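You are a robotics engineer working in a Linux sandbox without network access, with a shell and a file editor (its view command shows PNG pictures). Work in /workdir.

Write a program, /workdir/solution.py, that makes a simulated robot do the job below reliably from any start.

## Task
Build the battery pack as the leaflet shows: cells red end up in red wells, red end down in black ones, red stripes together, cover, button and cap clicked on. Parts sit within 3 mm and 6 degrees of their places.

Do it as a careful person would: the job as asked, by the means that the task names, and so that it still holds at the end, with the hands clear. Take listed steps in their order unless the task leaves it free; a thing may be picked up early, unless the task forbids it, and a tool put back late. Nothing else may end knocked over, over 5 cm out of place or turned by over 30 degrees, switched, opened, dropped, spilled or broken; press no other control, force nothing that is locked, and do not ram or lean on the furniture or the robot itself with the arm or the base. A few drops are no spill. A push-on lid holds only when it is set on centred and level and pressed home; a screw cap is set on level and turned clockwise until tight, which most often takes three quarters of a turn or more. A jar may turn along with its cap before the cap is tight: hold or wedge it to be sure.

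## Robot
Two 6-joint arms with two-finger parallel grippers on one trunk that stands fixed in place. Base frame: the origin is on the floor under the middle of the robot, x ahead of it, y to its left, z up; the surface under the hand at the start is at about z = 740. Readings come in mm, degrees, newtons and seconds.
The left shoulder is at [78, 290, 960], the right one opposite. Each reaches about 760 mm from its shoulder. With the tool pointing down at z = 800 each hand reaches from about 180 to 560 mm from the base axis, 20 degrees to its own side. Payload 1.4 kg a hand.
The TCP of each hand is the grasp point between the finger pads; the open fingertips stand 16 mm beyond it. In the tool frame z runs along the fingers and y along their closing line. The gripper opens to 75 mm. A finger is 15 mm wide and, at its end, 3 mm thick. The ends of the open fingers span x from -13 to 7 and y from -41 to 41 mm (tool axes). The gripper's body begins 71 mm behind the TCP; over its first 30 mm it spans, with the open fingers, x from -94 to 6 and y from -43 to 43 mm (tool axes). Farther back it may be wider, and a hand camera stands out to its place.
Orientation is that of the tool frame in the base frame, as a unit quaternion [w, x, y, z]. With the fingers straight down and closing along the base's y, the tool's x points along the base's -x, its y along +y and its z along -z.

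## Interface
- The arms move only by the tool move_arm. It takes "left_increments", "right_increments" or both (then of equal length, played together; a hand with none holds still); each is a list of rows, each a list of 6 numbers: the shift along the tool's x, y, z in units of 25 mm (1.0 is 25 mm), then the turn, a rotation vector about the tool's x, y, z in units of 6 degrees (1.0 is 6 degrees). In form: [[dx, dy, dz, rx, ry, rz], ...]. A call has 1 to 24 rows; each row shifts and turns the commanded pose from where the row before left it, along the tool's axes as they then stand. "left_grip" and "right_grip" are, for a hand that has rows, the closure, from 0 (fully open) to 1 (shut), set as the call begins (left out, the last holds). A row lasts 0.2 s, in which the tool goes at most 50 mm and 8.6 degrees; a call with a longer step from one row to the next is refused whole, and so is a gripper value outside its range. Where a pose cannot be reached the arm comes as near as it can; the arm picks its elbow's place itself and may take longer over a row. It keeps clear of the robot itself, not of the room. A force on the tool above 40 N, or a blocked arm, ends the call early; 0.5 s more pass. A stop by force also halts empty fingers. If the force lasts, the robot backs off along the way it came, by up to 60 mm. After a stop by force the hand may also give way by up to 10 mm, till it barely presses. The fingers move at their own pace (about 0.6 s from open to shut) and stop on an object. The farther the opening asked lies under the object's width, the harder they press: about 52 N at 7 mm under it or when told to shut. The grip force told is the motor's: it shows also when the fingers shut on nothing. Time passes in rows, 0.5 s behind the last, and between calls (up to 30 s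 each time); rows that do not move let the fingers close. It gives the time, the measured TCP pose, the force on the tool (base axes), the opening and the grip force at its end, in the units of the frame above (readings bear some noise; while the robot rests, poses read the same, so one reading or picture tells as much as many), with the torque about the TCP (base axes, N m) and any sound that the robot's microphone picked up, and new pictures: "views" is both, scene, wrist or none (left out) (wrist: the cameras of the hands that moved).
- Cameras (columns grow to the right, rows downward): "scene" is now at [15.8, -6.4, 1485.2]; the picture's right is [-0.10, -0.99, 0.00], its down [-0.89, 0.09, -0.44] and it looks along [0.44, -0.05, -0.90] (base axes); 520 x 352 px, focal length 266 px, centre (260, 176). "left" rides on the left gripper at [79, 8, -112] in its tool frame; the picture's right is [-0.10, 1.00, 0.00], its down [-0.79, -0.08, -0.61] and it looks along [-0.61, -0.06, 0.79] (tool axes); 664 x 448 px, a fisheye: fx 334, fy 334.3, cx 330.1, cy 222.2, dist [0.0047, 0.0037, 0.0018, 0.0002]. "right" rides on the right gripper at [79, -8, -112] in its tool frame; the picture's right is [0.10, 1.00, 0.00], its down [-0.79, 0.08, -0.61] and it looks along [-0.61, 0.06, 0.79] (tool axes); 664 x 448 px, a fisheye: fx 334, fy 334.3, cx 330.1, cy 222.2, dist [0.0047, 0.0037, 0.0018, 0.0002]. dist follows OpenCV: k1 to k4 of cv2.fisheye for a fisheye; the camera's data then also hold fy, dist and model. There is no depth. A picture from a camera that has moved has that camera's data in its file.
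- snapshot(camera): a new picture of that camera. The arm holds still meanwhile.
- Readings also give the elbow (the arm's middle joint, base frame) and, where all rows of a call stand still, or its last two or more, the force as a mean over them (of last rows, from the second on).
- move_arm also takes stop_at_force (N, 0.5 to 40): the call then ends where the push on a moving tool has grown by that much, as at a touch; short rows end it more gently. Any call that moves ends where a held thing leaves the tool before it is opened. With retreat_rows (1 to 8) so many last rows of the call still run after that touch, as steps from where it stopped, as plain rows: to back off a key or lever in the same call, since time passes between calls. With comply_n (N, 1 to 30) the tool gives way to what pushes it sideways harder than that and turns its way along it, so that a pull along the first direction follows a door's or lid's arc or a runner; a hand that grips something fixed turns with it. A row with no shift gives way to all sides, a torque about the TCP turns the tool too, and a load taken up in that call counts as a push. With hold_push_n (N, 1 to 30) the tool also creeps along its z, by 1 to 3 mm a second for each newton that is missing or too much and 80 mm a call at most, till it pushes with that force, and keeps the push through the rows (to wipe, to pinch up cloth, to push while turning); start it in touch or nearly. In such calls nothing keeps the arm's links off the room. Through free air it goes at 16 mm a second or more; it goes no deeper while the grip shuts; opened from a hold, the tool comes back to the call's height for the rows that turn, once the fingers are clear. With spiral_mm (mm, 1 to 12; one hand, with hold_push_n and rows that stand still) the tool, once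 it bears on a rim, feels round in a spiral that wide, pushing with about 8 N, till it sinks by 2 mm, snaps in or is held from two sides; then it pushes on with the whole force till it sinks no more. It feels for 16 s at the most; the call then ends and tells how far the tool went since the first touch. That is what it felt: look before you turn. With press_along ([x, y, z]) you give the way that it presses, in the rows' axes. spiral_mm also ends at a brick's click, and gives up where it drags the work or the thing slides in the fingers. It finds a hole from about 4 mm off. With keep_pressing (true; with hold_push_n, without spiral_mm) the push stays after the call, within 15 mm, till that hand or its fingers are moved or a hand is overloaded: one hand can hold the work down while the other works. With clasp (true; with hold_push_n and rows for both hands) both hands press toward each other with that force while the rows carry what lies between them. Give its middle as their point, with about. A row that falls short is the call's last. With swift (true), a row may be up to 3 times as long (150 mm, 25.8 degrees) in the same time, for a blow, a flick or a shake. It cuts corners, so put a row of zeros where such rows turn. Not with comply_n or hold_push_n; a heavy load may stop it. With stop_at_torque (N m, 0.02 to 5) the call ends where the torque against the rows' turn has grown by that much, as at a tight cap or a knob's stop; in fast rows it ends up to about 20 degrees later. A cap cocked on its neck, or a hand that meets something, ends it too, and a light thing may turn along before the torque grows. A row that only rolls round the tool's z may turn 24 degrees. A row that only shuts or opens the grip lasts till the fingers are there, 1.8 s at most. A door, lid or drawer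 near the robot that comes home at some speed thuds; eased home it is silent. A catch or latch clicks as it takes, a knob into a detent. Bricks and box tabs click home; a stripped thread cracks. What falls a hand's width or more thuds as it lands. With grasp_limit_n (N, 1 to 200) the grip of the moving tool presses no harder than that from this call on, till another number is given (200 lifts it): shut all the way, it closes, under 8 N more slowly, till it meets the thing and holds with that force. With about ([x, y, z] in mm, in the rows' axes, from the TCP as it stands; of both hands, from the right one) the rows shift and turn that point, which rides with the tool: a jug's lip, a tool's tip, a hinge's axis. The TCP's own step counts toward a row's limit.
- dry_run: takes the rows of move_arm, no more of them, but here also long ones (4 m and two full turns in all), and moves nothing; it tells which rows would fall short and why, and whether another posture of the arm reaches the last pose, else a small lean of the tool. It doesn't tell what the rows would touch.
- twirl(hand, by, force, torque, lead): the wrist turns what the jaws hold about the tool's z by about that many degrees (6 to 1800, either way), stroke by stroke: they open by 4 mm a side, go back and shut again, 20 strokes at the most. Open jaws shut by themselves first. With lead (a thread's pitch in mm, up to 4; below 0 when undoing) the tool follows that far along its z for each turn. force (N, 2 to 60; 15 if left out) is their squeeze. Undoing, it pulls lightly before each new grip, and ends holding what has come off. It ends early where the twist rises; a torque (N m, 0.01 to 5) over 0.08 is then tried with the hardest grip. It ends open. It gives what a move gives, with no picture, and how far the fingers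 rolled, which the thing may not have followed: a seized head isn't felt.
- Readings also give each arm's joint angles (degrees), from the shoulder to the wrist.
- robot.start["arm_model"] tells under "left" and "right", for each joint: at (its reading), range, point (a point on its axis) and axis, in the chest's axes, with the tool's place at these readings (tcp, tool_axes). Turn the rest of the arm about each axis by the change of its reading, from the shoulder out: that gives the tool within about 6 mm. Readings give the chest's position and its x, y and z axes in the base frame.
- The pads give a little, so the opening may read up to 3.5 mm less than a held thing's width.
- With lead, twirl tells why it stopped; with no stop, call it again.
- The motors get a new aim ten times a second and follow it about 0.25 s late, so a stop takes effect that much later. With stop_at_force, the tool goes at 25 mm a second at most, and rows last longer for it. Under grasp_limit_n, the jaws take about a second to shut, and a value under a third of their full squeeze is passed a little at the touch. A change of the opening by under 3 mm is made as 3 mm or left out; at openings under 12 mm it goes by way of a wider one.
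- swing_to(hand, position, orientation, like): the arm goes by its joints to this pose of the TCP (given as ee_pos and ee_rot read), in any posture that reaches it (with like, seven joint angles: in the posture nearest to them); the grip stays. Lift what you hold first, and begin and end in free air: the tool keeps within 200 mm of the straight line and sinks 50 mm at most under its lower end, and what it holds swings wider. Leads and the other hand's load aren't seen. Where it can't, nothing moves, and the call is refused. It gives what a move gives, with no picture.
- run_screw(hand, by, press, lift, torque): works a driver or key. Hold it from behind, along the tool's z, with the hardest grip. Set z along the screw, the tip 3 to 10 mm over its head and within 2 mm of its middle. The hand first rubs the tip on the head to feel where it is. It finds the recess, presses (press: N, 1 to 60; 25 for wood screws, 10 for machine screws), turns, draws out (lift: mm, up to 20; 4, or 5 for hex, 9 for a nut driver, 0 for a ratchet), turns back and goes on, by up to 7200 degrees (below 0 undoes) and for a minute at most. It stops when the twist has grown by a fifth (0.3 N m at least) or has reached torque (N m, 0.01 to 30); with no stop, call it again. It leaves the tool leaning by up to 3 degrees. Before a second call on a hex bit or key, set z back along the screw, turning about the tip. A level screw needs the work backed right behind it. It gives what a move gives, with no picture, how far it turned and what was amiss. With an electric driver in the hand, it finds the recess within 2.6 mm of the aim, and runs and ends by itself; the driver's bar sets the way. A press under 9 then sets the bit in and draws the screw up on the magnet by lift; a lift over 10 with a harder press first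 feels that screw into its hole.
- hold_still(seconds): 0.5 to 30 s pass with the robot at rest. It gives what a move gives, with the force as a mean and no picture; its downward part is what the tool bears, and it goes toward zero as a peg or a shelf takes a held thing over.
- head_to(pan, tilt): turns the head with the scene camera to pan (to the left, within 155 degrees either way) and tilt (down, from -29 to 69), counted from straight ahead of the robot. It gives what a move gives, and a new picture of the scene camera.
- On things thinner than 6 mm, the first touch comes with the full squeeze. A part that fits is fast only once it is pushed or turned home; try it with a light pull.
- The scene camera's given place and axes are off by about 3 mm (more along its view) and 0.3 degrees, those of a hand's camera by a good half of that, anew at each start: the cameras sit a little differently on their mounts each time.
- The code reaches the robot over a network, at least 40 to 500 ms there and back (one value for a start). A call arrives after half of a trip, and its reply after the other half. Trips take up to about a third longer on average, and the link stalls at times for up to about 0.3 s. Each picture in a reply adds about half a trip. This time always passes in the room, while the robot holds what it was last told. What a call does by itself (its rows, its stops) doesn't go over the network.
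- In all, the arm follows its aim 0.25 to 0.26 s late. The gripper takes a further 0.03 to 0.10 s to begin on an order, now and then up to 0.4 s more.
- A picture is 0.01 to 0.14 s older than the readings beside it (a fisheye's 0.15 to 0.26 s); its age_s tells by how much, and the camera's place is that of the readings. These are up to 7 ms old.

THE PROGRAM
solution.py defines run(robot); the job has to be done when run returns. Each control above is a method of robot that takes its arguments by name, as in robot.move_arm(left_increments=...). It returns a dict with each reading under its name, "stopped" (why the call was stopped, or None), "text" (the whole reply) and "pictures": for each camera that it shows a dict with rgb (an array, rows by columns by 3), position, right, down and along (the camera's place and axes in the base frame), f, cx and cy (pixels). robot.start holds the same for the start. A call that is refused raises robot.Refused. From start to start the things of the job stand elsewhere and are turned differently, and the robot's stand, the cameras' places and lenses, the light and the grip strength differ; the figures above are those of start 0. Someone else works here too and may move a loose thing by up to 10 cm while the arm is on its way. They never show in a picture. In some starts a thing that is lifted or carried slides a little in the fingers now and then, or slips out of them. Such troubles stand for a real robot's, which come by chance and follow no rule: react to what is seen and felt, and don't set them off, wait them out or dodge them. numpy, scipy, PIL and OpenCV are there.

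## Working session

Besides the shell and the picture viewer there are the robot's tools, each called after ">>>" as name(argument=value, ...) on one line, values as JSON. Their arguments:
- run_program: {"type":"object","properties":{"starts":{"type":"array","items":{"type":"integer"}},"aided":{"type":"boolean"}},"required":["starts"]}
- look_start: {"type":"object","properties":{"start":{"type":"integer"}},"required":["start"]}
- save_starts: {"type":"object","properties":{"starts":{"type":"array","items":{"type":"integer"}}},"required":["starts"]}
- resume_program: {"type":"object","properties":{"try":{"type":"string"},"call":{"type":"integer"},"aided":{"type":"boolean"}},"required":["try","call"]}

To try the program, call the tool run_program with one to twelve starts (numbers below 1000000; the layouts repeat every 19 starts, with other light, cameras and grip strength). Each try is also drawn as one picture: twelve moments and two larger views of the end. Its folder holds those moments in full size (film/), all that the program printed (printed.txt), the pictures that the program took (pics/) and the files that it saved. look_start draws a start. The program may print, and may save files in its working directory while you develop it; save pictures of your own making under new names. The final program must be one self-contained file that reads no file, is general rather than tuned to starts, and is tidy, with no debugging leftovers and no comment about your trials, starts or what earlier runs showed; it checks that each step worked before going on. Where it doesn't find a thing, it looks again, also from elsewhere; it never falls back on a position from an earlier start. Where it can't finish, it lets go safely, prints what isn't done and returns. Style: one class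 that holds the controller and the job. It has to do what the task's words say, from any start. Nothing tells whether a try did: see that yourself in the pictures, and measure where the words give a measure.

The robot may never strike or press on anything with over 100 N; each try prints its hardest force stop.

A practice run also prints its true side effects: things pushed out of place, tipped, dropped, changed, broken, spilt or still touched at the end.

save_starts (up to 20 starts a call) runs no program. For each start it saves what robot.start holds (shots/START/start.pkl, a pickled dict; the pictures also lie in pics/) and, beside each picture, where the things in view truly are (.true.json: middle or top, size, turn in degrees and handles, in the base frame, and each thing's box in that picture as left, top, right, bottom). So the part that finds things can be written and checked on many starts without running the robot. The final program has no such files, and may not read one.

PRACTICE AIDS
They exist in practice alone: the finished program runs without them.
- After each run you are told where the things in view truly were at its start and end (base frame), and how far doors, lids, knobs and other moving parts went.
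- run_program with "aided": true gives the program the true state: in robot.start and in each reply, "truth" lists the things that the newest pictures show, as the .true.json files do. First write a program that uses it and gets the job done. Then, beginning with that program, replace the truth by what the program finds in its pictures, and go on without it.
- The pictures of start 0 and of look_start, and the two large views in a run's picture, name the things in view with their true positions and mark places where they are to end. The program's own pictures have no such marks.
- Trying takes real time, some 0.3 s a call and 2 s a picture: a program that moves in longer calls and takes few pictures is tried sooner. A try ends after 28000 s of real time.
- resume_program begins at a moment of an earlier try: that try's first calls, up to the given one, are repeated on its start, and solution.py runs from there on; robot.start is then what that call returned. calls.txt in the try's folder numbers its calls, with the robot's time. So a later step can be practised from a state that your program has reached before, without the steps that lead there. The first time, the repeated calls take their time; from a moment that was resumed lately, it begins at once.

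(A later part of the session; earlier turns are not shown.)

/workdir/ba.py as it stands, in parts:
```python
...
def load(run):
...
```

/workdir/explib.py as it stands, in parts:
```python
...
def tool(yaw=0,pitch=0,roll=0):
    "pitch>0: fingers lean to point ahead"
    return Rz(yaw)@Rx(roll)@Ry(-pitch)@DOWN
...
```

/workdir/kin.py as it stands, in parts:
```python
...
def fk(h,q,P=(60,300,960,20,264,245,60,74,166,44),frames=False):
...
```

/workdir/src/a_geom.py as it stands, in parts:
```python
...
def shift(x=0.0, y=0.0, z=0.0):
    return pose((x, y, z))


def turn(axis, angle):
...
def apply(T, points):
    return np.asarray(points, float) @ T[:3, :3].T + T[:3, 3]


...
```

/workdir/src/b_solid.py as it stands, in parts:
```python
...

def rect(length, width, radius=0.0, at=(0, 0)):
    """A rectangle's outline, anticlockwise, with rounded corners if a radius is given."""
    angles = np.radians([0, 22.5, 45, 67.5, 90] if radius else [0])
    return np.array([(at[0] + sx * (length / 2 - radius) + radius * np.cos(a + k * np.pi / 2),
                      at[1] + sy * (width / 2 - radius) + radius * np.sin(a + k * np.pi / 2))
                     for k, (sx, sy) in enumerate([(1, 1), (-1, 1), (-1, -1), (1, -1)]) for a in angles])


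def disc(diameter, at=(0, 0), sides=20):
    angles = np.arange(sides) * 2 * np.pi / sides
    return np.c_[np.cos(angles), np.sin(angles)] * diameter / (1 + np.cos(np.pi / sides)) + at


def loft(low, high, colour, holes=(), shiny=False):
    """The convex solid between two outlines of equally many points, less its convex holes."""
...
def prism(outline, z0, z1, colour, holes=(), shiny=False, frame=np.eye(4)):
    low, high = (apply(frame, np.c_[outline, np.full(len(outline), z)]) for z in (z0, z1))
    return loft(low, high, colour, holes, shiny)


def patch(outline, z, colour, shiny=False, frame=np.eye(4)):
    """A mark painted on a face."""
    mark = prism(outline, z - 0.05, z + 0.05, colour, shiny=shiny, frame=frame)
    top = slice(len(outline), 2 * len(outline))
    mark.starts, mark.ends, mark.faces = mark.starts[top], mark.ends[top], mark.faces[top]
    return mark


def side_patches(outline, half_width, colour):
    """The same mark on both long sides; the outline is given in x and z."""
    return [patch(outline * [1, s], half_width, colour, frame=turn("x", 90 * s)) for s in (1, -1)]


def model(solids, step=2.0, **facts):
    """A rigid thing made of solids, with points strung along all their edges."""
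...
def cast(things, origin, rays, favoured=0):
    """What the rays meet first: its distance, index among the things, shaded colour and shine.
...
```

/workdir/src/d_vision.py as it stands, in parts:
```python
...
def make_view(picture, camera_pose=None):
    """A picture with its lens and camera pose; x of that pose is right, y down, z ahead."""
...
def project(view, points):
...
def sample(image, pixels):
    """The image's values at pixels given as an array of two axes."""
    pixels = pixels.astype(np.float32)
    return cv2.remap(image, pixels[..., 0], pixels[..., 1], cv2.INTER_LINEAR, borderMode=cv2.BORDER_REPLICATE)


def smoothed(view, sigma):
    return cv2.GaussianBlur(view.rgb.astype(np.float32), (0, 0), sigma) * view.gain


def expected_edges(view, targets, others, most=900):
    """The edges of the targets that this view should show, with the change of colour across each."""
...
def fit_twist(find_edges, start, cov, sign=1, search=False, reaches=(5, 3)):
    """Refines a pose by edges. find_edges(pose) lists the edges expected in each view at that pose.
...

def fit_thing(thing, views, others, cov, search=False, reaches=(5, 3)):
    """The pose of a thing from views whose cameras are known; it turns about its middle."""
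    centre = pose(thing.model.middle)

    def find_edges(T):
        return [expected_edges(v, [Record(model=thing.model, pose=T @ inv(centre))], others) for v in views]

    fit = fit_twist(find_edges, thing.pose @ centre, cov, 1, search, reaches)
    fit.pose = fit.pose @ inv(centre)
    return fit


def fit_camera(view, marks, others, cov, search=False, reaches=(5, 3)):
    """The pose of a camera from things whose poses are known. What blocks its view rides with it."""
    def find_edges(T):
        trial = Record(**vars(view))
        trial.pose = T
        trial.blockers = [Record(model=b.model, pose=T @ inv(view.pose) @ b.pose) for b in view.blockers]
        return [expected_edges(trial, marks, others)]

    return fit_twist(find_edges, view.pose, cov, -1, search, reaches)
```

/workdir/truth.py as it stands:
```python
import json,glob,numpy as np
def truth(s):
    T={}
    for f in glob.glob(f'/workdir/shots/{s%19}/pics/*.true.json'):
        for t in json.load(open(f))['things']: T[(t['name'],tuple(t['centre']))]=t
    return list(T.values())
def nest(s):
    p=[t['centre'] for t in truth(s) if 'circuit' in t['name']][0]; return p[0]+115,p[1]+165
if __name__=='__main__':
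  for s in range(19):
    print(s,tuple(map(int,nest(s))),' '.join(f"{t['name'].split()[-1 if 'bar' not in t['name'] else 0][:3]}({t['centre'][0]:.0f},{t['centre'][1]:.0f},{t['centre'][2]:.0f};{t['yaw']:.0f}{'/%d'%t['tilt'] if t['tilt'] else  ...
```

View /workdir/v/a.png

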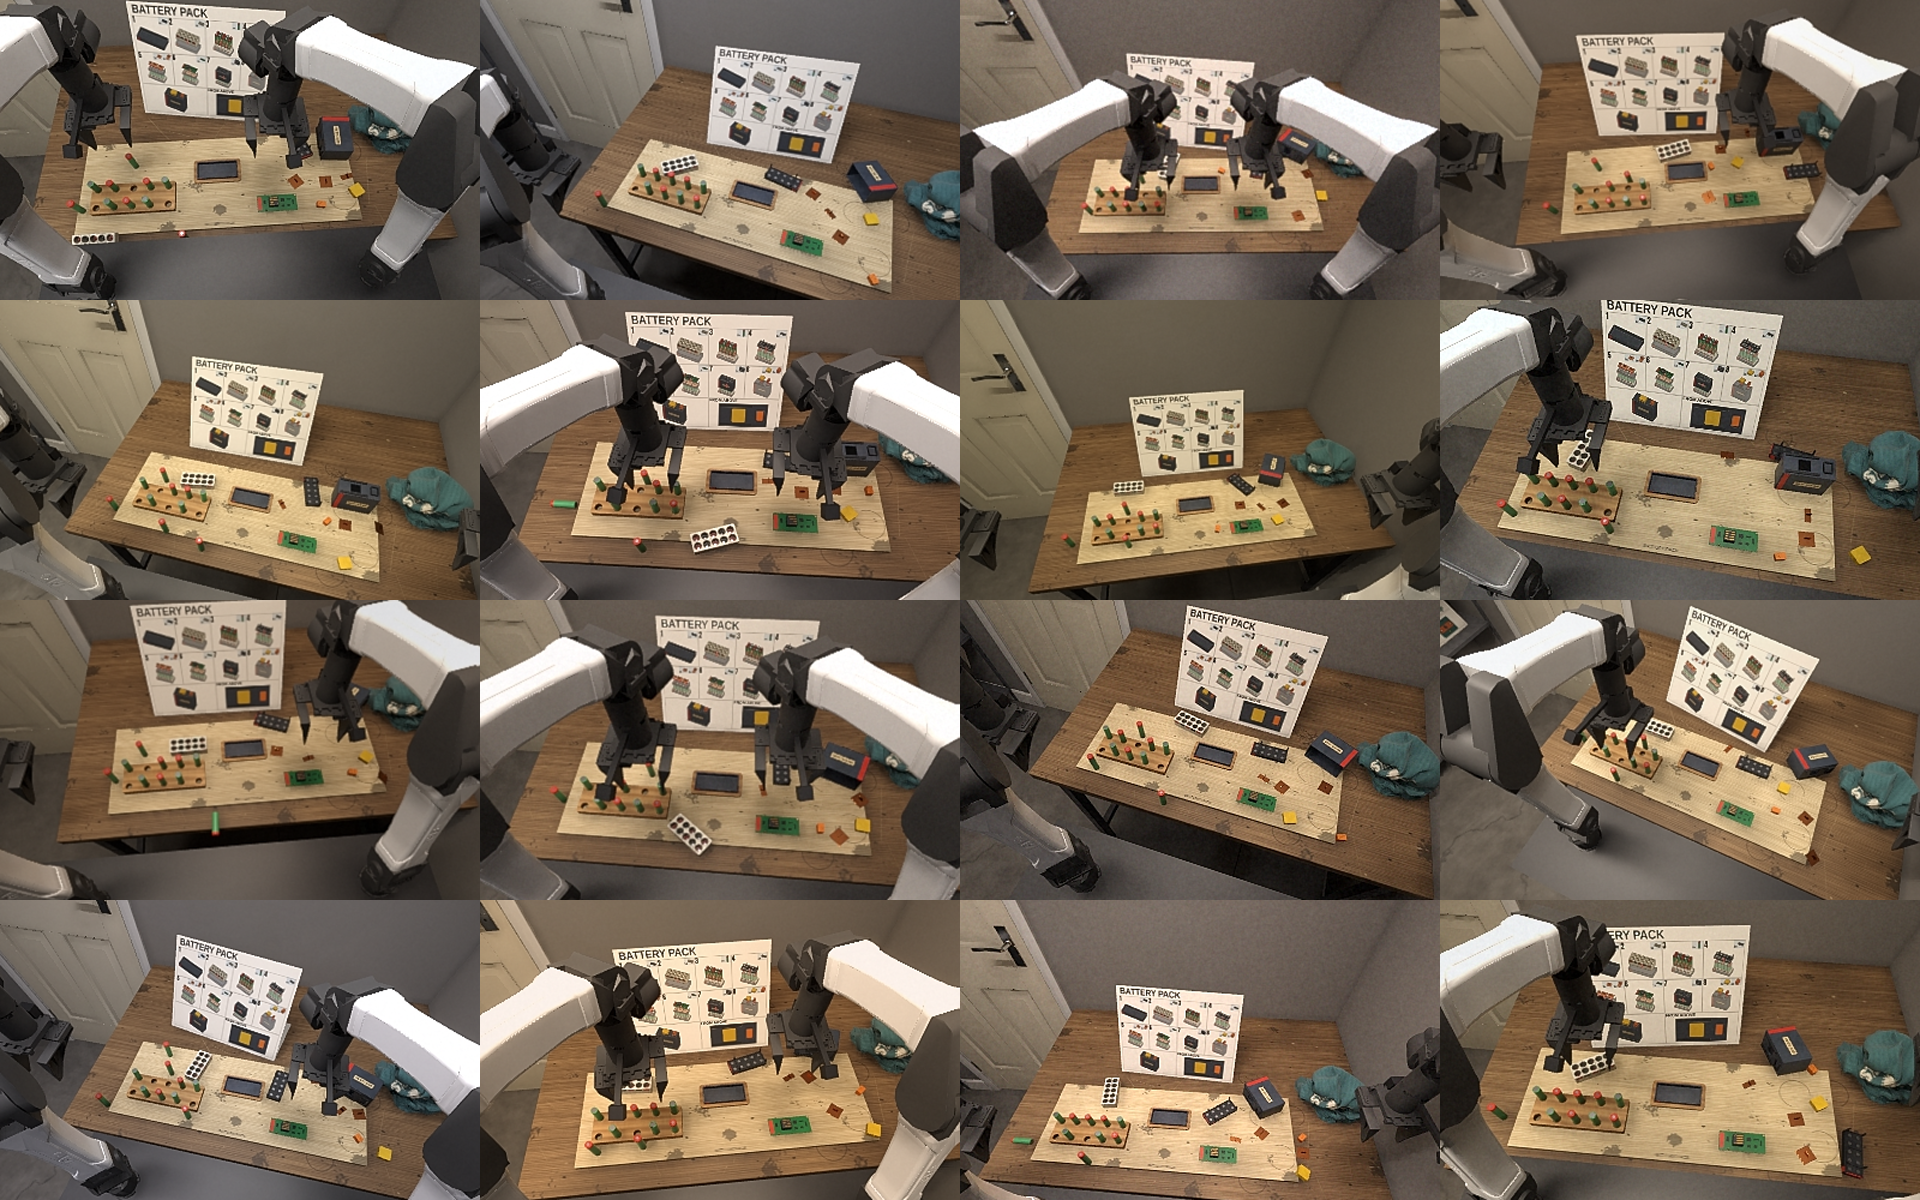

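```bash
cd /workdir && cat > leaf.py <<'E'
from dims import *
import pickle,kin
from truth import *
from scipy.optimize import least_squares
np.set_printoptions(suppress=True,precision=1,linewidth=200)
for s in range(19):
    r=pickle.load(open(f'shots/{s}/start.pkl','rb')); v=make_view(r['pictures']['scene']); n=nest(s)
    e=[np.linalg.norm(kin.fk(h,np.delete(r[h+'_joint angles'],2))[0]-r[h+'_ee_pos']).round(1) for h in('left','right')]
    out=f"{s} fk {e[0]} {e[1]} L{np.round(r['left_ee_pos'])} R{np.round(r['right_ee_pos'])} head {r['head pan, tilt']}"
    if s in(2,6,9,14,18,11,8):
        g=v.rgb.astype(float); m=((g.min(2)>.72*g.max(2))&(g.max(2)>150)).astype('u1')
        m=cv2.morphologyEx(m,cv2.MORPH_CLOSE,np.ones((3,3)))
        p=project(v,np.array([n[0]+220,n[1],850.]))
        cs=[c for c in cv2.findContours(m,cv2.RETR_EXTERNAL,cv2.CHAIN_APPROX_NONE)[0] if cv2.pointPolygonTest(cv2.convexHull(c),tuple(p),False)>0]
        if cs:
            q=cv2.approxPolyDP(cv2.convexHull(max(cs,key=len)),6,True)[:,0].astype(float)
            if len(q)==4:
                q=q[np.argsort(q[:,1])]; q=np.r_[q[:2][np.argsort(q[:2,0])],q[2:][np.argsort(q[2:,0])]]
                def f(x):
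                    T=shift(x[0],x[1],742)@turn('z',x[2])@turn('y',x[3])
                    return (project(v,apply(T,[[0,x[4]/2,x[5]],[0,-x[4]/2,x[5]],[0,x[4]/2,0],[0,-x[4]/2,0]]))-q).ravel()
                o=least_squares(f,[n[0]+170,n[1],0,20,320,230]); out+=f' leaf {o.x-[*n,0,0,0,0]} {o.cost:.1f}'
    print(out)
print([k for k in r if k!='pictures'])
E
python leaf.py; python - <<'E'
import sys; sys.path.insert(0,'/workdir')
import cv2,numpy as np
a=cv2.imread('/workdir/runs/007_start8/film/'+sorted(__import__('os').listdir('/workdir/runs/007_start8/film'))[3]); print(a.shape, sorted(__import__('os').listdir('/workdir/runs/007_start8/film')))
E
```

```text
0 fk 0.4 0.5 L[301. 143. 967.] R[ 299. -148.  967.] head [-5.9, 63.9]
1 fk 0.2 0.7 L[360. 265. 967.] R[319. -98. 966.] head [-3.5, 68.8]
2 fk 0.5 0.5 L[221. 504. 965.] R[ 291. -415.  988.] head [18.7, 56.2] leaf [194.9  -1.5   6.   29.5 421.5 298.6] 0.1
3 fk 0.4 0.3 L[311. 119. 968.] R[ 310. -132.  969.] head [-0.6, 63.6]
4 fk 0.3 0.4 L[282. 432. 966.] R[ 349. -186.  966.] head [-5.1, 68.8]
5 fk 0.4 0.6 L[351. 185. 967.] R[ 272. -447.  965.] head [12.5, 66.9]
6 fk 0.4 0.6 L[212. 513. 966.] R[ 298. -404.  963.] head [14.0, 57.2] leaf [199.9  70.5   1.   30.1 428.8 303.7] 0.0
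7 fk 0.6 0.7 L[298. 152. 967.] R[ 300. -143.  967.] head [3.0, 63.3]
8 fk 0.7 0.3 L[334. 212. 967.] R[ 292. -418.  996.] head [5.4, 63.6]
9 fk 0.4 0.3 L[272. 454. 996.] R[ 254. -476. 1014.] head [-7.4, 53.7] leaf [189.4 -13.6  -0.7  28.5 417.4 300.4] 0.0
10 fk 0.3 0.6 L[299. 257. 967.] R[ 295. -403.  963.] head [9.3, 65.1]
11 fk 0.5 0.5 L[272. 448. 964.] R[ 365. -218.  966.] head [-5.0, 66.7] leaf [170.9  69.4  -1.1  28.  419.8 299.1] 0.2
12 fk 0.1 0.6 L[322. 230. 967.] R[ 298. -398.  964.] head [5.3, 65.3]
13 fk 0.5 0.6 L[288. 171. 988.] R[321. -96. 966.] head [4.2, 62.7]
14 fk 0.7 0.4 L[209. 513. 998.] R[ 298. -402.  988.] head [18.2, 63.0]
15 fk 0.5 0.3 L[ 228.  498. 1024.] R[323. -86. 966.] head [12.6, 62.2]
16 fk 0.2 0.5 L[257. 304. 985.] R[ 308. -377.  962.] head [24.6, 66.2]
17 fk 0.4 0.7 L[311. 126. 988.] R[ 368. -204.  966.] head [-5.4, 60.9]
18 fk 0.6 0.4 L[188. 528. 966.] R[ 308. -378.  963.] head [5.0, 55.9] leaf [192.9   3.6  -2.4  30.1 420.1 299.6] 0.1
['stopped', 'text', 'clock', 'left_ee_pos', 'left_ee_rot', 'left_ft_force', 'left_moment', 'left_width', 'left_finger_force', 'left_joint angles', 'left_elbow', 'right_ee_pos', 'right_ee_rot', 'right_ft_force', 'right_moment', 'right_width', 'right_finger_force', 'right_joint angles', 'right_elbow', 'chest position', 'chest axes', 'head pan, tilt', 'arm_model']
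(400, 640, 3) ['00_0s.png', '01_17s.png', '02_41s.png', '03_58s.png', '04_75s.png', '05_91s.png', '06_114s.png', '07_134s.png', '08_160s.png', '09_187s.png', '10_232s.png', '11_263s.png']
```

View /workdir/runs/007_start8/film.png

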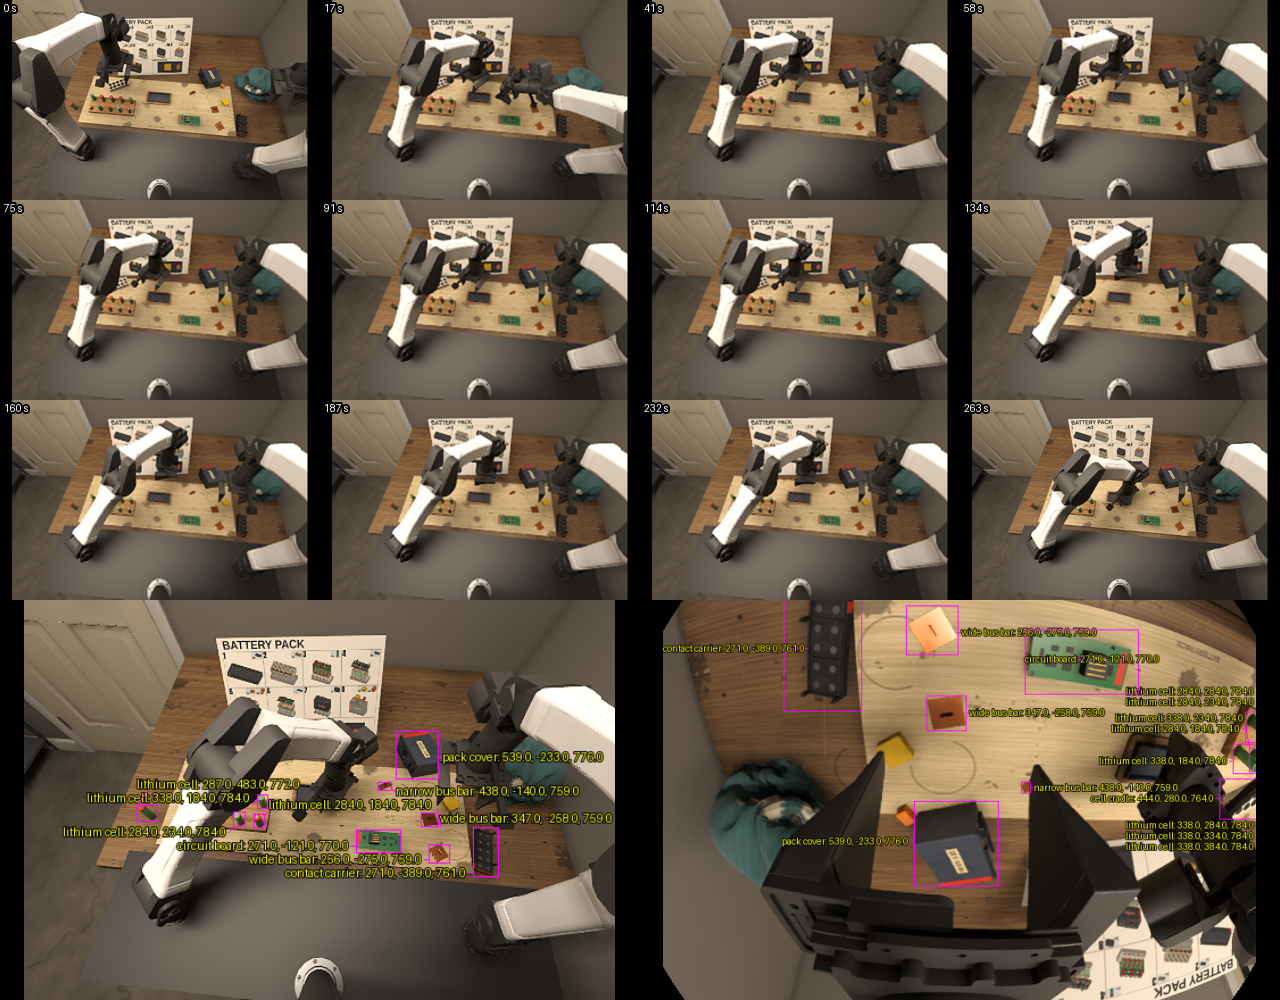

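```bash
cd /workdir
cat > src/a_geom.py <<'E'
"""Builds the battery pack of the leaflet with two arms and their hand cameras.

Every part is a small solid model. Pictures are matched to these models by colour and by edges, which gives
the true pose of the hand, of the part to take, of the part in the fingers and of the pack built so far.
A planner picks the hand, the grasp and any stops on the way for a new grip; after each placing a picture
tells whether the part sits. Lengths are in mm, angles in degrees, poses are 4 x 4 matrices in the base frame.
"""
from functools import lru_cache
from types import SimpleNamespace as Record

import cv2
import numpy as np
from scipy.spatial.transform import Rotation

# ---------------------------------------------------------------- poses (single, or arrays of them)

UP = np.array([0.0, 0.0, 1.0])


def pose(position=(0, 0, 0), rotation=np.eye(3)):
    T = np.zeros(np.broadcast_shapes(np.shape(position)[:-1], np.shape(rotation)[:-2]) + (4, 4))
    T[..., :3, :3], T[..., :3, 3], T[..., 3, 3] = rotation, position, 1
    return T


def shift(x=0.0, y=0.0, z=0.0):
    return pose(np.stack(np.broadcast_arrays(x, y, z), -1))


def turn(axis, angle):
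    i, j = {"x": (1, 2), "y": (2, 0), "z": (0, 1)}[axis]
    T = pose(np.zeros(np.shape(angle) + (3,)))
    T[..., i, i] = T[..., j, j] = np.cos(np.radians(angle))
    T[..., j, i] = np.sin(np.radians(angle))
    T[..., i, j] = -T[..., j, i]
    return T


def inv(T):
    back = np.swapaxes(T[..., :3, :3], -1, -2)
    return pose(-(back @ T[..., :3, 3:])[..., 0], back)


def apply(T, points):
    points = np.asarray(points, float)
    return points @ np.swapaxes(T[..., :3, :3], -1, -2) + (T[..., None, :3, 3] if points.ndim > 1 else T[..., :3, 3])


def length(v):
    return np.linalg.norm(v, axis=-1)


def unit(v):
    return v / (length(v)[..., None] + 1e-12)


def angle_between(a, b):
    return np.degrees(np.arccos(np.clip((unit(a) * unit(b)).sum(-1), -1, 1)))


def heading(v):
    return np.degrees(np.arctan2(v[..., 1], v[..., 0]))


def moved(T, twist):
    """T shifted by a twist's first three numbers and turned about its own origin by the rest, in base axes."""
    twist = np.asarray(twist, float)
    turned = Rotation.from_rotvec(np.radians(twist[..., 3:])).as_matrix() @ T[..., :3, :3]
    return pose(T[..., :3, 3] + twist[..., :3], turned)


def twist_between(A, B):
    """The twist that takes pose A to pose B."""
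    turned = Rotation.from_matrix(B[..., :3, :3] @ np.swapaxes(A[..., :3, :3], -1, -2)).as_rotvec()
    return np.concatenate([B[..., :3, 3] - A[..., :3, 3], np.degrees(turned)], -1)


def line_between(A, B, step, turn_step=6.0):
    """Poses from just after A to B, evenly spaced."""
    twist = twist_between(A, B)
    count = int(np.ceil(max(length(twist[:3]) / step, length(twist[3:]) / turn_step, 1e-6)))
    return moved(A, np.outer(np.arange(1, count + 1) / count, twist))


def spread(*sigmas, axes=np.eye(4)):
    """The covariance of a twist whose sigmas are given along the axes of a pose."""
    both = np.kron(np.eye(2), axes[:3, :3])
    return both @ np.diag(np.square(np.array(sigmas, float))) @ both.T


E
cat > src/e_arm.py <<'E'
# ---------------------------------------------------------------- the arms

HANDS = ("left", "right")
SIDE = {"left": 1, "right": -1}
JOINT_RANGE = np.array([[-148, 173], [-88, 118], [24, 175], [-88, 88], [2, 178], [-118, 118]], float)
STIFFNESS = np.array([80.0, 80, 80, 10, 10, 10])  # N m for each radian by which a joint trails its command
FRICTION = np.array([0.15, 0.35, 0.4, 0.4, 0.15, 0.2])  # degrees by which a moving joint trails
LINK_LOADS = ((1.3, (0, 0, 132)), (1.0, (-30, 0, 122)), (0.45, (0, 0, 37)), (0.35, (0, 0, 25)), (0.7, (9, 0, 76)))
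SHOULDER, UPPER_ARM, FOREARM, WRIST, TOOL_OFFSET = (60, 300, 960), 264, (-60, 0, 245), 74, (44, 0, 166)
POINTING_DOWN = turn("y", 180)

# What a calibration holds: the shoulder's shift, joint offsets, the sag of joints 2 to 5 for each N m,
# and a twist of the tool; with the values and the sigmas that are assumed before anything is measured.
UNCALIBRATED = np.r_[np.zeros(9), 0.1, 0.1, 0.5, 0.5, np.zeros(6)]
CALIBRATION_SIGMA = np.r_[[4.0] * 3, [1.6] * 6, 0.08, 0.08, 0.4, 0.4, [0.6] * 3, [0.15] * 3]


def joint_frames(hand, q):
    """The frames of the six joints and of the tool."""
    s, q = SIDE[hand], np.moveaxis(np.asarray(q, float), -1, 0)
    links = (pose(np.multiply(SHOULDER, (1, s, 1))) @ turn("z", -s * q[0]), shift(20) @ turn("y", q[1]),
             shift(z=UPPER_ARM) @ turn("y", q[2]), pose(FOREARM) @ turn("y", q[3]),
             shift(z=WRIST) @ turn("x", -s * (q[4] - 90)), turn("z", -s * q[5]), pose(TOOL_OFFSET))
    frames = [links[0]]
    for link in links[1:]:
        frames.append(frames[-1] @ link)
    return frames


def tool_at(hand, q):
    return joint_frames(hand, q)[-1]


def joints_for(hand, T):
    """The joint angles that put the tool at T; beyond the reach the elbow's angle falls out of its range."""
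    s, R = SIDE[hand], T[..., :3, :3]
    w = T[..., :3, 3] - R @ TOOL_OFFSET - np.multiply(SHOULDER, (1, s, 1))
    swivel = heading(w)
    M = turn("z", -swivel)[..., :3, :3] @ R
    pitch = np.arctan2(M[..., 0, 2], M[..., 2, 2]) % (2 * np.pi)
    r, z = length(w[..., :2]) - 20 - WRIST * np.sin(pitch), w[..., 2] - WRIST * np.cos(pitch)
    fore = np.hypot(FOREARM[0], FOREARM[2])
    bend = np.arccos(np.clip((r * r + z * z - UPPER_ARM ** 2 - fore ** 2) / (2 * UPPER_ARM * fore), -1, 1))
    lift = np.arctan2(r, z) - np.arctan2(fore * np.sin(bend), UPPER_ARM + fore * np.cos(bend))
    elbow = bend + np.arctan2(-FOREARM[0], FOREARM[2])
    return np.degrees(np.stack([np.radians(-s * swivel), lift, elbow, pitch - lift - elbow,
                                np.pi / 2 + s * np.arcsin(np.clip(M[..., 1, 2], -1, 1)),
                                -s * np.arctan2(M[..., 1, 0], M[..., 1, 1])], -1))


def range_left(q):
    return np.minimum(q - JOINT_RANGE[:, 0], JOINT_RANGE[:, 1] - q).min(-1)


def torques(hand, frames, point, force, joints=6):
    """What a force at a point asks of the first so many joints."""
    axes = zip((2, 1, 1, 1, 0, 2), (-SIDE[hand], 1, 1, 1, -SIDE[hand], -SIDE[hand]))
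    return np.stack([(j < joints) * sign * (np.cross(point - F[..., :3, 3], force) * F[..., :3, axis]).sum(-1) / 1000
                     for j, (F, (axis, sign)) in enumerate(zip(frames, axes))], -1)


def joint_error(hand, calibration, true_q):
    frames = joint_frames(hand, true_q)
    load = sum(torques(hand, frames, apply(frames[j], centre), -9.81 * mass * UP, j + 1)
               for j, (mass, centre) in enumerate(LINK_LOADS, 1))
    return calibration[3:9] + np.r_[0, calibration[9:13], 0] * load


def true_tool(hand, calibration, q):
    """Where the tool truly is when the joints read q."""
    true_q = q + joint_error(hand, calibration, q + joint_error(hand, calibration, q))
    return pose(calibration[:3]) @ tool_at(hand, true_q) @ moved(np.eye(4), calibration[13:])


def readings_for(hand, calibration, T):
    """What the joints read when the tool truly is at T."""
    true_q = joints_for(hand, pose(-calibration[:3]) @ T @ inv(moved(np.eye(4), calibration[13:])))
    q = true_q - joint_error(hand, calibration, true_q)
    q[..., 2] = np.where(true_q[..., 2] < JOINT_RANGE[2, 0] - 8, 0, q[..., 2])
    return q


def calibrate(hand, calibration, sightings, mount):
    """Fits a calibration to the camera poses that pictures gave. Returns it and its covariance."""
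    prior = np.diag(CALIBRATION_SIGMA ** -2.0)
    q, seen, weight = (np.array([getattr(s, name) for s in sightings]) for name in ("q", "camera", "weight"))
    for _ in range(2):
        here = true_tool(hand, calibration, q) @ mount
        J, miss = camera_motion(hand, calibration, q, mount), twist_between(here, seen)
        surprise = np.einsum("ni,nij,nj->n", miss, weight, miss)
        weighted = np.swapaxes(J, 1, 2) @ weight / np.maximum(1, surprise / max(20, 3 * np.median(surprise)))[:, None, None]
        cov = np.linalg.inv(prior + (weighted @ J).sum(0))
        calibration = calibration + cov @ (np.einsum("nij,nj->i", weighted, miss) + prior @ (UNCALIBRATED - calibration))
    return calibration, cov


def camera_motion(hand, calibration, q, mount):
    """How the camera's pose changes with each number of the calibration."""
    here = true_tool(hand, calibration, q) @ mount
    return np.stack([twist_between(here, true_tool(hand, calibration + 0.01 * e, q) @ mount) / 0.01
                     for e in np.eye(len(calibration))], -1)


E
cat > t.py <<'E'
import numpy as np
for f in('a_geom','e_arm'): exec(open(f'/workdir/src/{f}.py').read())
import kin,time
q=np.array([20,40,70,60,80,30.])
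for h in HANDS:
    p,R=kin.fk(h,q); T=tool_at(h,q); print(abs(T-pose(p,R)).max(),joints_for(h,T))
    c=UNCALIBRATED+np.random.randn(19)*CALIBRATION_SIGMA
    print(readings_for(h,c,true_tool(h,c,q)))
    F=joint_frames(h,q); f=np.array([1,2,3.]); print(torques(h,F,T[:3,3],f),[round((tool_at(h,q+np.degrees(1e-6)*e)[:3,3]-T[:3,3])@f/1e-3,4) for e in np.eye(6)])
Q=q+np.random.randn(100000,6); T=tool_at(h,Q); t=time.time(); readings_for(h,c,T); print(time.time()-t);t=time.time(); joints_for(h,T); print(time.time()-t)
t=time.time(); camera_motion(h,c,Q[:100],np.eye(4)); print(time.time()-t)
E
python t.py; sed -n 1,40p rect.py | head -30
```

```text
0.0 [20. 40. 70. 60. 80. 30.]
[20.         40.00008614 69.99998376 60.00028863 80.00002784 30.        ]
[-0.99807902 -1.28629515 -0.8289094  -0.0696634   0.20773338 -0.04710592] [np.float64(-0.9981), np.float64(-1.2863), np.float64(-0.8289), np.float64(-0.0697), np.float64(0.2077), np.float64(-0.0471)]
0.0 [20. 40. 70. 60. 80. 30.]
[20.         39.9999294  70.00004103 60.00007283 80.00003095 30.        ]
[ 0.59982135 -1.37098285 -1.19027188 -0.39352217 -0.38038878  0.12201509] [np.float64(0.5998), np.float64(-1.371), np.float64(-1.1903), np.float64(-0.3935), np.float64(-0.3804), np.float64(0.122)]
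0.2884948253631592
0.03004908561706543
0.045133113861083984
from meas import *
def face(V,t,F,w,h,s=6,rank=0,lab=''):
    P=t.pose@F; n=P[:3,2]
    sc=[(unit(v.pose[:3,3]-P[:3,3])@n)**2/np.linalg.norm(v.pose[:3,3]-P[:3,3])*(in_picture(v,project(v,apply(P,[[a*w*.45,b*h*.45,0] for a in(-1,1) for b in(-1,1)]))).all())*(unit(v.pose[:3,3]-P[:3,3])@n>0) for v in V]
    v=V[np.argsort(sc)[::-1][rank]]
    X,Y=np.meshgrid(np.arange(-w/2,w/2,1/s),np.arange(h/2,-h/2,-1/s))
    uv=project(v,apply(P,np.stack([X,Y,0*X],-1))).astype('f4')
    im=cv2.remap((255*(v.rgb[...,::-1]/255.)**.6).astype('u1'),uv[...,0],uv[...,1],cv2.INTER_CUBIC)
    for x in range(-int(w/20)*10,int(w/2)+1,10):
        for y in range(-int(h/20)*10,int(h/2)+1,10): cv2.drawMarker(im,(int((x+w/2)*s),int((h/2-y)*s)),(255,255,0),0,12 if x==0 or y==0 else 5)
    cv2.putText(im,lab,(3,14),0,.5,(255,0,0))
    return im
if __name__=='__main__':
    V,S=scene('004_start12')
    for t in S: t.pose=shift(-5.8,-1,0)@t.pose
    S[1].pose=shift(5,5.2,0)@S[1].pose
    S[7].pose=shift(0,0,0)@S[7].pose
    V5,S5=scene('004_start5'); f=fit_thing(S5[2],near(V5,S5[2],5),[table],spread(5,5,.3,.1,.1,1),True); print(twist_between(S5[2].pose,f.pose)); S5[2].pose=f.pose
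    a=dict(w=150,h=80,s=4.2)
    tile([face(V,S[3],shift(z=1.6),**a),face(V,S[3],shift(z=18),**a),face(V,S[2],shift(z=14),**a),face(V,S[7],shift(z=85),**a),face(V,S[7],shift(z=85),rank=3,**a),face(V,S[7],shift(0,-28,45)@turn('x',90),**a),face(V,S[1],shift(z=14),**a),face(V,S[1],shift(z=6),**a),face(V5,S5[2],shift(z=25),**a)],3)
```

```bash
cd /workdir && cat > src/c_parts.py <<'E'
# ---------------------------------------------------------------- the things on the bench
# A part's frame has its origin in the middle of its foot and x along the pack, with the red end at -x.

BOARD, TABLE, OAK, PAPER = (215, 195, 150), (120, 90, 62), (190, 135, 80), (225, 218, 200)
SLATE, BLACK, WHITE, WELL, DARK = (70, 75, 88), (48, 48, 50), (215, 208, 195), (120, 105, 100), (15, 15, 15)
RED, GREEN, LACQUER, STRIPE, TEAL = (205, 65, 55), (60, 140, 75), (45, 130, 65), (235, 90, 75), (50, 90, 90)
COPPER, YELLOW, ORANGE, STEEL, LABEL = (150, 80, 40), (205, 165, 35), (235, 125, 45), (150, 150, 150), (200, 175, 115)

BOARD_SIZE, BOARD_MIDDLE, BOARD_HEIGHT = (800, 290), (0, -30), 12
RACK_HOLES = [(-240 + 50 * i, -75 + 27 * j) for i in range(-2, 3) for j in (-1, 1)]
PITCH = 21.5
WELLS = [(PITCH * i, PITCH * j / 2, i % 2 == 0) for j in (1, -1) for i in range(-2, 3)]  # x, y, whether it is red
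PINS = ((-32.2, -21), (52.5, 21))

GROUND = model([prism(rect(3000, 3000), -50, -BOARD_HEIGHT, TABLE)], step=1000)
BENCH = model([prism(rect(*BOARD_SIZE, at=BOARD_MIDDLE), -BOARD_HEIGHT, 0, BOARD),
               prism(rect(140.3, 76.1, 10.6), 0, 6.8, OAK, [prism(rect(122, 57.8, 3), 0.2, 6.81, DARK)]),
               prism(rect(236, 88, at=(-240, -75)), 0, 17.8, OAK,
                     [prism(disc(19.8, at, 12), 0.5, 17.81, (70, 45, 25)) for at in RACK_HOLES])], step=5)
LEAFLET = model([prism(rect(297, 420, at=(148.5, 0)), -3, 0, PAPER, frame=turn("y", -60))], step=8)
CLOTH = model([loft(np.c_[disc(210, sides=10), np.zeros(10)], np.c_[disc(130, sides=10), np.full(10, 70)], TEAL)], step=20)
TRAY = model([prism(rect(119.5, 55.2, 3.8), 0, 14.2, SLATE, [prism(rect(112.1, 47.7, 2), 3.3, 14.21, SLATE)]),
              *side_patches(rect(12.3, 9.4, at=(-49.8, 9.5)), 27.6, RED)])
CRADLE = model([prism(rect(112.3, 48.1, 4), 0, 24.6, WHITE,
                      [prism(disc(18.3, (x, y)), 3, 24.61, WELL) for x, y, _ in WELLS]),
                *(mark for x, _, red in WELLS[:5]
                  for mark in side_patches(rect(16, 8.5, at=(x, 20.2)), 24.05, RED if red else BLACK))])
CELL = model([prism(disc(18), 0, 58, GREEN), prism(disc(18), 58, 65, RED), patch(disc(7.2, sides=12), 65, STEEL, True),
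              patch(disc(14, sides=12), 0, STEEL, True, turn("x", 180))], step=1.3)
CARRIER = model([prism(rect(112, 47.6, 3.3), 0, 10.7, BLACK),
                 prism(rect(107, 42.3), 10.7, 13.3, BLACK, [prism(rect(104, 39.3), 10.6, 13.31, BLACK)]),
                 patch(rect(2, 35.6, at=(-55, 0)), 13.3, RED), *side_patches(rect(12.3, 10.6, at=(-46, 5.4)), 23.8, RED),
                 *(patch(disc(8.5, (x, y), 12), 10.7, STEEL) for x, y, _ in WELLS),
                 *(prism(disc(5.2, (x, s * y), 8), 10.7, 24.7, BLACK) for x, y in PINS for s in (-1, 1)),
                 *(prism(disc(3, at, 6), 24.7, 28.7, BLACK) for at in PINS)])
NARROW_BAR, WIDE_BAR = (model([prism(rect(size, 36.4), 0, 0.6, COPPER, shiny=True),
                               prism(rect(13.7, 1.2), 0.6, 12.6, COPPER, shiny=True)], step=1.3) for size in (16.1, 37.5))
CIRCUIT = model([prism(rect(111.8, 48.9), 0, 1.2, LACQUER, [prism(disc(3.8, at, 10), -0.01, 1.21, DARK) for at in PINS]),
                 prism(rect(25.3, 25.4, at=(-11, 0)), 1.2, 17.4, BLACK), patch(rect(10.2, 38.3, at=(-48.8, 0)), 1.2, STRIPE),
                 *(patch(rect(20.2, 1.8, at=(-11, y)), 17.4, LABEL) for y in (-9, -3, 3, 9)),
                 *(prism(rect(a, b, at=(x, y)), 1.2, 1.7, BLACK) for a, b, x, y in (
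                     (6, 12, -35, 4), (10, 10, 16, 8), (8, 6, 16, -10), (8, 6, 32, -9), (12, 4, 34, 9), (4, 14, 45, 0)))])
COVER = model([prism(rect(120.1, 57, 4), 0, 79, SLATE, [prism(rect(116, 53), -0.01, 79.01, DARK)]),
               prism(rect(120, 56.8), 79, 81, SLATE, [prism(rect(29, 29, at=(-11, 0)), 78.99, 81.01, DARK)]),
               *(prism(rect(77.4, 5.8, at=(-17.1, y)), 81, 85.6, BLACK) for y in (-23, 23)),
               prism(rect(21.6, 30.9, 3, (42.4, 0)), 81, 86, BLACK, [prism(rect(17.1, 24.7, 1, (42.4, 0)), 80.9, 86.01, BLACK)]),
               *side_patches(rect(12.3, 78.2, at=(-50.1, 39.1)), 28.5, RED),
               *side_patches(rect(62, 15.3, at=(8, 41.6)), 28.5, LABEL)])
CAP = model([prism(rect(34, 34, 3.3), 0, 12.7, YELLOW)], step=1.3)
BUTTON = model([prism(rect(16.1, 23.9, 2.2), 0, 15.5, ORANGE)], step=1.0)

# The hand, in the tool frame. A finger's sections: z, front and back in x, thickness.
FINGER_SECTIONS = ((15.1, 6.2, -5.9, 2.7), (-11.4, 6.1, -25.8, 7.5), (-50.5, 6.2, -48.1, 23.6), (-66, 6.2, -56, 23.6))


def finger(side):
    cuts = [np.array([(front, 0, z), (front, side * thick, z), (back, side * thick, z), (back, 0, z)])
            for z, front, back, thick in FINGER_SECTIONS]
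    return model([loft(a, b, BLACK) for a, b in zip(cuts, cuts[1:])], step=1.0)


FINGERS = {side: finger(side) for side in (-1, 1)}
PALM = model([prism(rect(110, 140, at=(-44, 0)), -130, -61, BLACK)], step=100)


def thing(shape, T, **facts):
    return Record(model=shape, pose=T, **facts)


def hand_things(tool, opening):
    return [thing(FINGERS[s], tool @ shift(y=s * opening / 2)) for s in (-1, 1)] + [thing(PALM, tool)]


E
cat > src/f_find.py <<'E'
# ---------------------------------------------------------------- finding things

def find_bench(view, board_z):
    """The bench's frame, which lies in the nest, from a picture of the head camera."""
    pixel = 4.0
    xs, ys = np.arange(-50, 950, pixel), np.arange(-850, 850, pixel)
    plane = np.stack([*np.meshgrid(xs, ys, indexing="ij"), np.full((len(xs), len(ys)), board_z)], -1)

    def detail(image):
        image = np.log(image.astype(np.float32) + 20)
        return np.tanh(4 * (cv2.GaussianBlur(image, (0, 0), 1) - cv2.GaussianBlur(image, (0, 0), 6)))

    seen = detail(sample(smoothed(view, 0.6), project(view, plane)))
    around = np.stack([*np.meshgrid(np.arange(-260, 261, pixel), np.arange(-460, 461, pixel), indexing="ij")], -1)
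    rays = unit(np.c_[around.reshape(-1, 2), np.full(around[..., 0].size, -3000.0)])
    fits = []
    for yaw in range(-105, -74, 5):
        things = [thing(shape, turn("z", yaw)) for shape in (GROUND, BENCH, TRAY)]
        drawn = detail(cast(things, 3000 * UP, rays).colour.reshape(*around.shape[:2], 3))
        _, score, _, (column, row) = cv2.minMaxLoc(cv2.matchTemplate(seen, drawn, cv2.TM_CCOEFF_NORMED))
        fits.append((score, shift(xs[row] + 260, ys[column] + 460, board_z) @ turn("z", yaw)))
    T = max(fits, key=lambda fit: fit[0])[1]
    return fit_things([thing(BENCH, T), thing(TRAY, T)], [view], [thing(GROUND, T)], spread(8, 8, 3, 0.01, 0.01, 2), True)


def find_leaflet(view, bench):
    """The leaflet stands on the table behind the board."""
    fits = [fit_things([thing(LEAFLET, bench @ shift(x, 185, -BOARD_HEIGHT + 4) @ turn("z", 90))], [view],
                       [thing(GROUND, bench)], spread(20, 25, 1, 0.5, 0.5, 5), True) for x in range(-120, 121, 60)]
    return max(fits, key=lambda fit: fit.support)


E
python - <<'E'
import re
s=open('/workdir/src/d_vision.py').read()
a=s.index('def fit_thing(');b=s.index('def fit_camera(')
s=s[:a]+'''def fit_things(things, views, others, cov, search=False, reaches=(5, 3)):
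    """The pose of a thing, and of any that move with it, from views whose cameras are known."""
    middle = things[0].pose @ pose(things[0].model.middle)

    def find_edges(T):
        trial = [thing(t.model, T @ inv(middle) @ t.pose) for t in things]
        return [expected_edges(v, trial, others) for v in views]

    fit = fit_twist(find_edges, middle, cov, 1, search, reaches)
    fit.pose = fit.pose @ pose(-things[0].model.middle)
    return fit


'''+s[b:]
s=s.replace("Record(model=b.model, pose=T @ inv(view.pose) @ b.pose)","thing(b.model, T @ inv(view.pose) @ b.pose)")
open('/workdir/src/d_vision.py','w').write(s)
s=open('/workdir/src/b_solid.py').read()
s=s.replace('def rect(length, width,','def rect(long, wide,').replace('(length / 2 - radius)','(long / 2 - radius)').replace('(width / 2 - radius)','(wide / 2 - radius)')
open('/workdir/src/b_solid.py','w').write(s)
E
cat >> dims.py <<'E'
def thing(shape,T,**k): return Record(model=shape,pose=T,**k)
def fit_thing(t,*a,**k): return fit_things([t],*a,**k)
E
cat > lib.py <<'E'
import glob,pickle,time,sys
exec(compile(''.join(open(f).read() for f in sorted(glob.glob('/workdir/src/*.py'))),'/workdir/v/all.py','exec'))
open('/workdir/v/all.py','w').write(''.join(open(f).read() for f in sorted(glob.glob('/workdir/src/*.py'))))
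from truth import truth,nest
np.set_printoptions(suppress=True,precision=1,linewidth=200)
def overlay(view,things,others=(),sc=3,size=None,at=None,lab=None):
    im=cv2.resize((255*(view.rgb[...,::-1]/255.)**.75).astype('u1'),None,fx=sc,fy=sc,interpolation=cv2.INTER_CUBIC)
    if len(things):
        e=expected_edges(view,things,others,most=3000)
        for p in e.pixels: cv2.circle(im,tuple(np.round(((p+.5)*sc-.5)*4).astype(int)),3,(255,0,255),-1,cv2.LINE_AA,2)
    if size:
        c=(project(view,apply(things[0].pose,things[0].model.middle) if at is None else np.array(at,float))*sc).astype(int)
        im=cv2.getRectSubPix(im,size,(float(c[0]),float(c[1])))
    im=im[::-1,::-1].copy() if view.dist is not None else im
    if lab is not None: cv2.putText(im,str(lab),(3,14),0,.5,(0,0,0),3); cv2.putText(im,str(lab),(3,14),0,.5,(0,255,255))
    return im
def tile(ims,cols,out='/workdir/v/a.png'):
    ims=list(ims)
    while len(ims)%cols: ims.append(ims[0]*0)
    cv2.imwrite(out,np.vstack([np.hstack(ims[i:i+cols]) for i in range(0,len(ims),cols)]))
E
cat > t.py <<'E'
from lib import *
for s in range(19):
    r=pickle.load(open(f'shots/{s}/start.pkl','rb')); v=make_view(r['pictures']['scene']); t=time.time()
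    f=find_bench(v,752); t1=time.time(); l=find_leaflet(v,f.pose)
    print(s,f.pose[:3,3]-[*nest(s),752],heading(f.pose[:3,0]).round(1),round(f.support,2),round(t1-t,1),'leaf',l.pose[:3,3]-f.pose[:3,3],heading(l.pose[:3,0]).round(1),round(l.support,2),round(time.time()-t1,1))
E
python t.py
```

```text
0 [-1.8  1.2 -2.6] -90.0 0.8 0.3 leaf [156.8  -0.   -2.7] -0.8 0.74 0.5
1 [-0.2 -2.6 -1.1] -89.8 0.85 0.3 leaf [205.1  24.2  -3.5] -7.0 0.81 0.6
2 [ 1.2 -3.2 -0.5] -90.0 0.85 0.3 leaf [184.7   0.9  -2.4] 5.6 0.98 0.6
3 [ 2.2 -2.3 -0.9] -90.1 0.82 0.3 leaf [181.9  56.9  -3.9] -7.2 0.73 0.6
4 [ 1.2 -3.4 -5.5] -90.2 0.86 0.4 leaf [164.1  86.4  -2.4] -3.4 0.96 0.6
5 [ 0.2  0.7 -5.3] -90.4 0.86 0.3 leaf [ 171.  -116.    -4.1] 1.3 0.97 0.6
6 [-0.4  3.6  7.7] -90.2 0.89 0.3 leaf [183.8  62.9  -1.2] 1.7 0.98 0.6
7 [ 2.5 -0.8 -1.2] -90.1 0.79 0.3 leaf [188.8  76.7  -4.4] -0.9 0.78 0.6
8 [ 1.8  1.9 -0.8] -90.1 0.85 0.3 leaf [158.7  49.2  -2.4] 7.3 0.83 0.6
9 [ 4.  -3.   3.1] -90.0 0.89 0.3 leaf [173.  -10.6  -2.4] -0.9 0.98 0.6
10 [-7.4 -5.9  2.7] -90.0 0.84 0.3 leaf [184.1  13.3  -1.7] -0.2 0.98 0.5
11 [ 1.8 -3.5 -0.1] -90.1 0.85 0.3 leaf [159.1  72.7  -0.9] -0.9 0.98 0.6
12 [ 0.3 -0.1 -4.3] -89.9 0.85 0.3 leaf [ 185.  -115.8   -2.7] 11.8 0.99 0.6
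13 [4.6 0.5 0.9] -90.2 0.8 0.3 leaf [195.8 -31.2  -2.5] 2.5 0.77 0.6
14 [-6.1 -1.3  0.4] -90.3 0.9 0.3 leaf [161.9  -9.1  -2.8] -2.7 0.99 0.5
15 [-1.2  3.9  4.2] -89.9 0.87 0.3 leaf [178.1 122.2  -3. ] -10.5 0.98 0.5
16 [2.5 4.1 4.7] -90.4 0.84 0.3 leaf [182.   22.2  -1.9] -8.5 0.96 0.6
17 [ 1.6 -1.7  0.3] -89.9 0.83 0.3 leaf [169.5  51.2  -1.7] 0.9 0.84 0.5
18 [ 1.9 -0.8  0.8] -89.8 0.91 0.3 leaf [184.3   4.4  -2.9] -2.3 0.99 0.5
```

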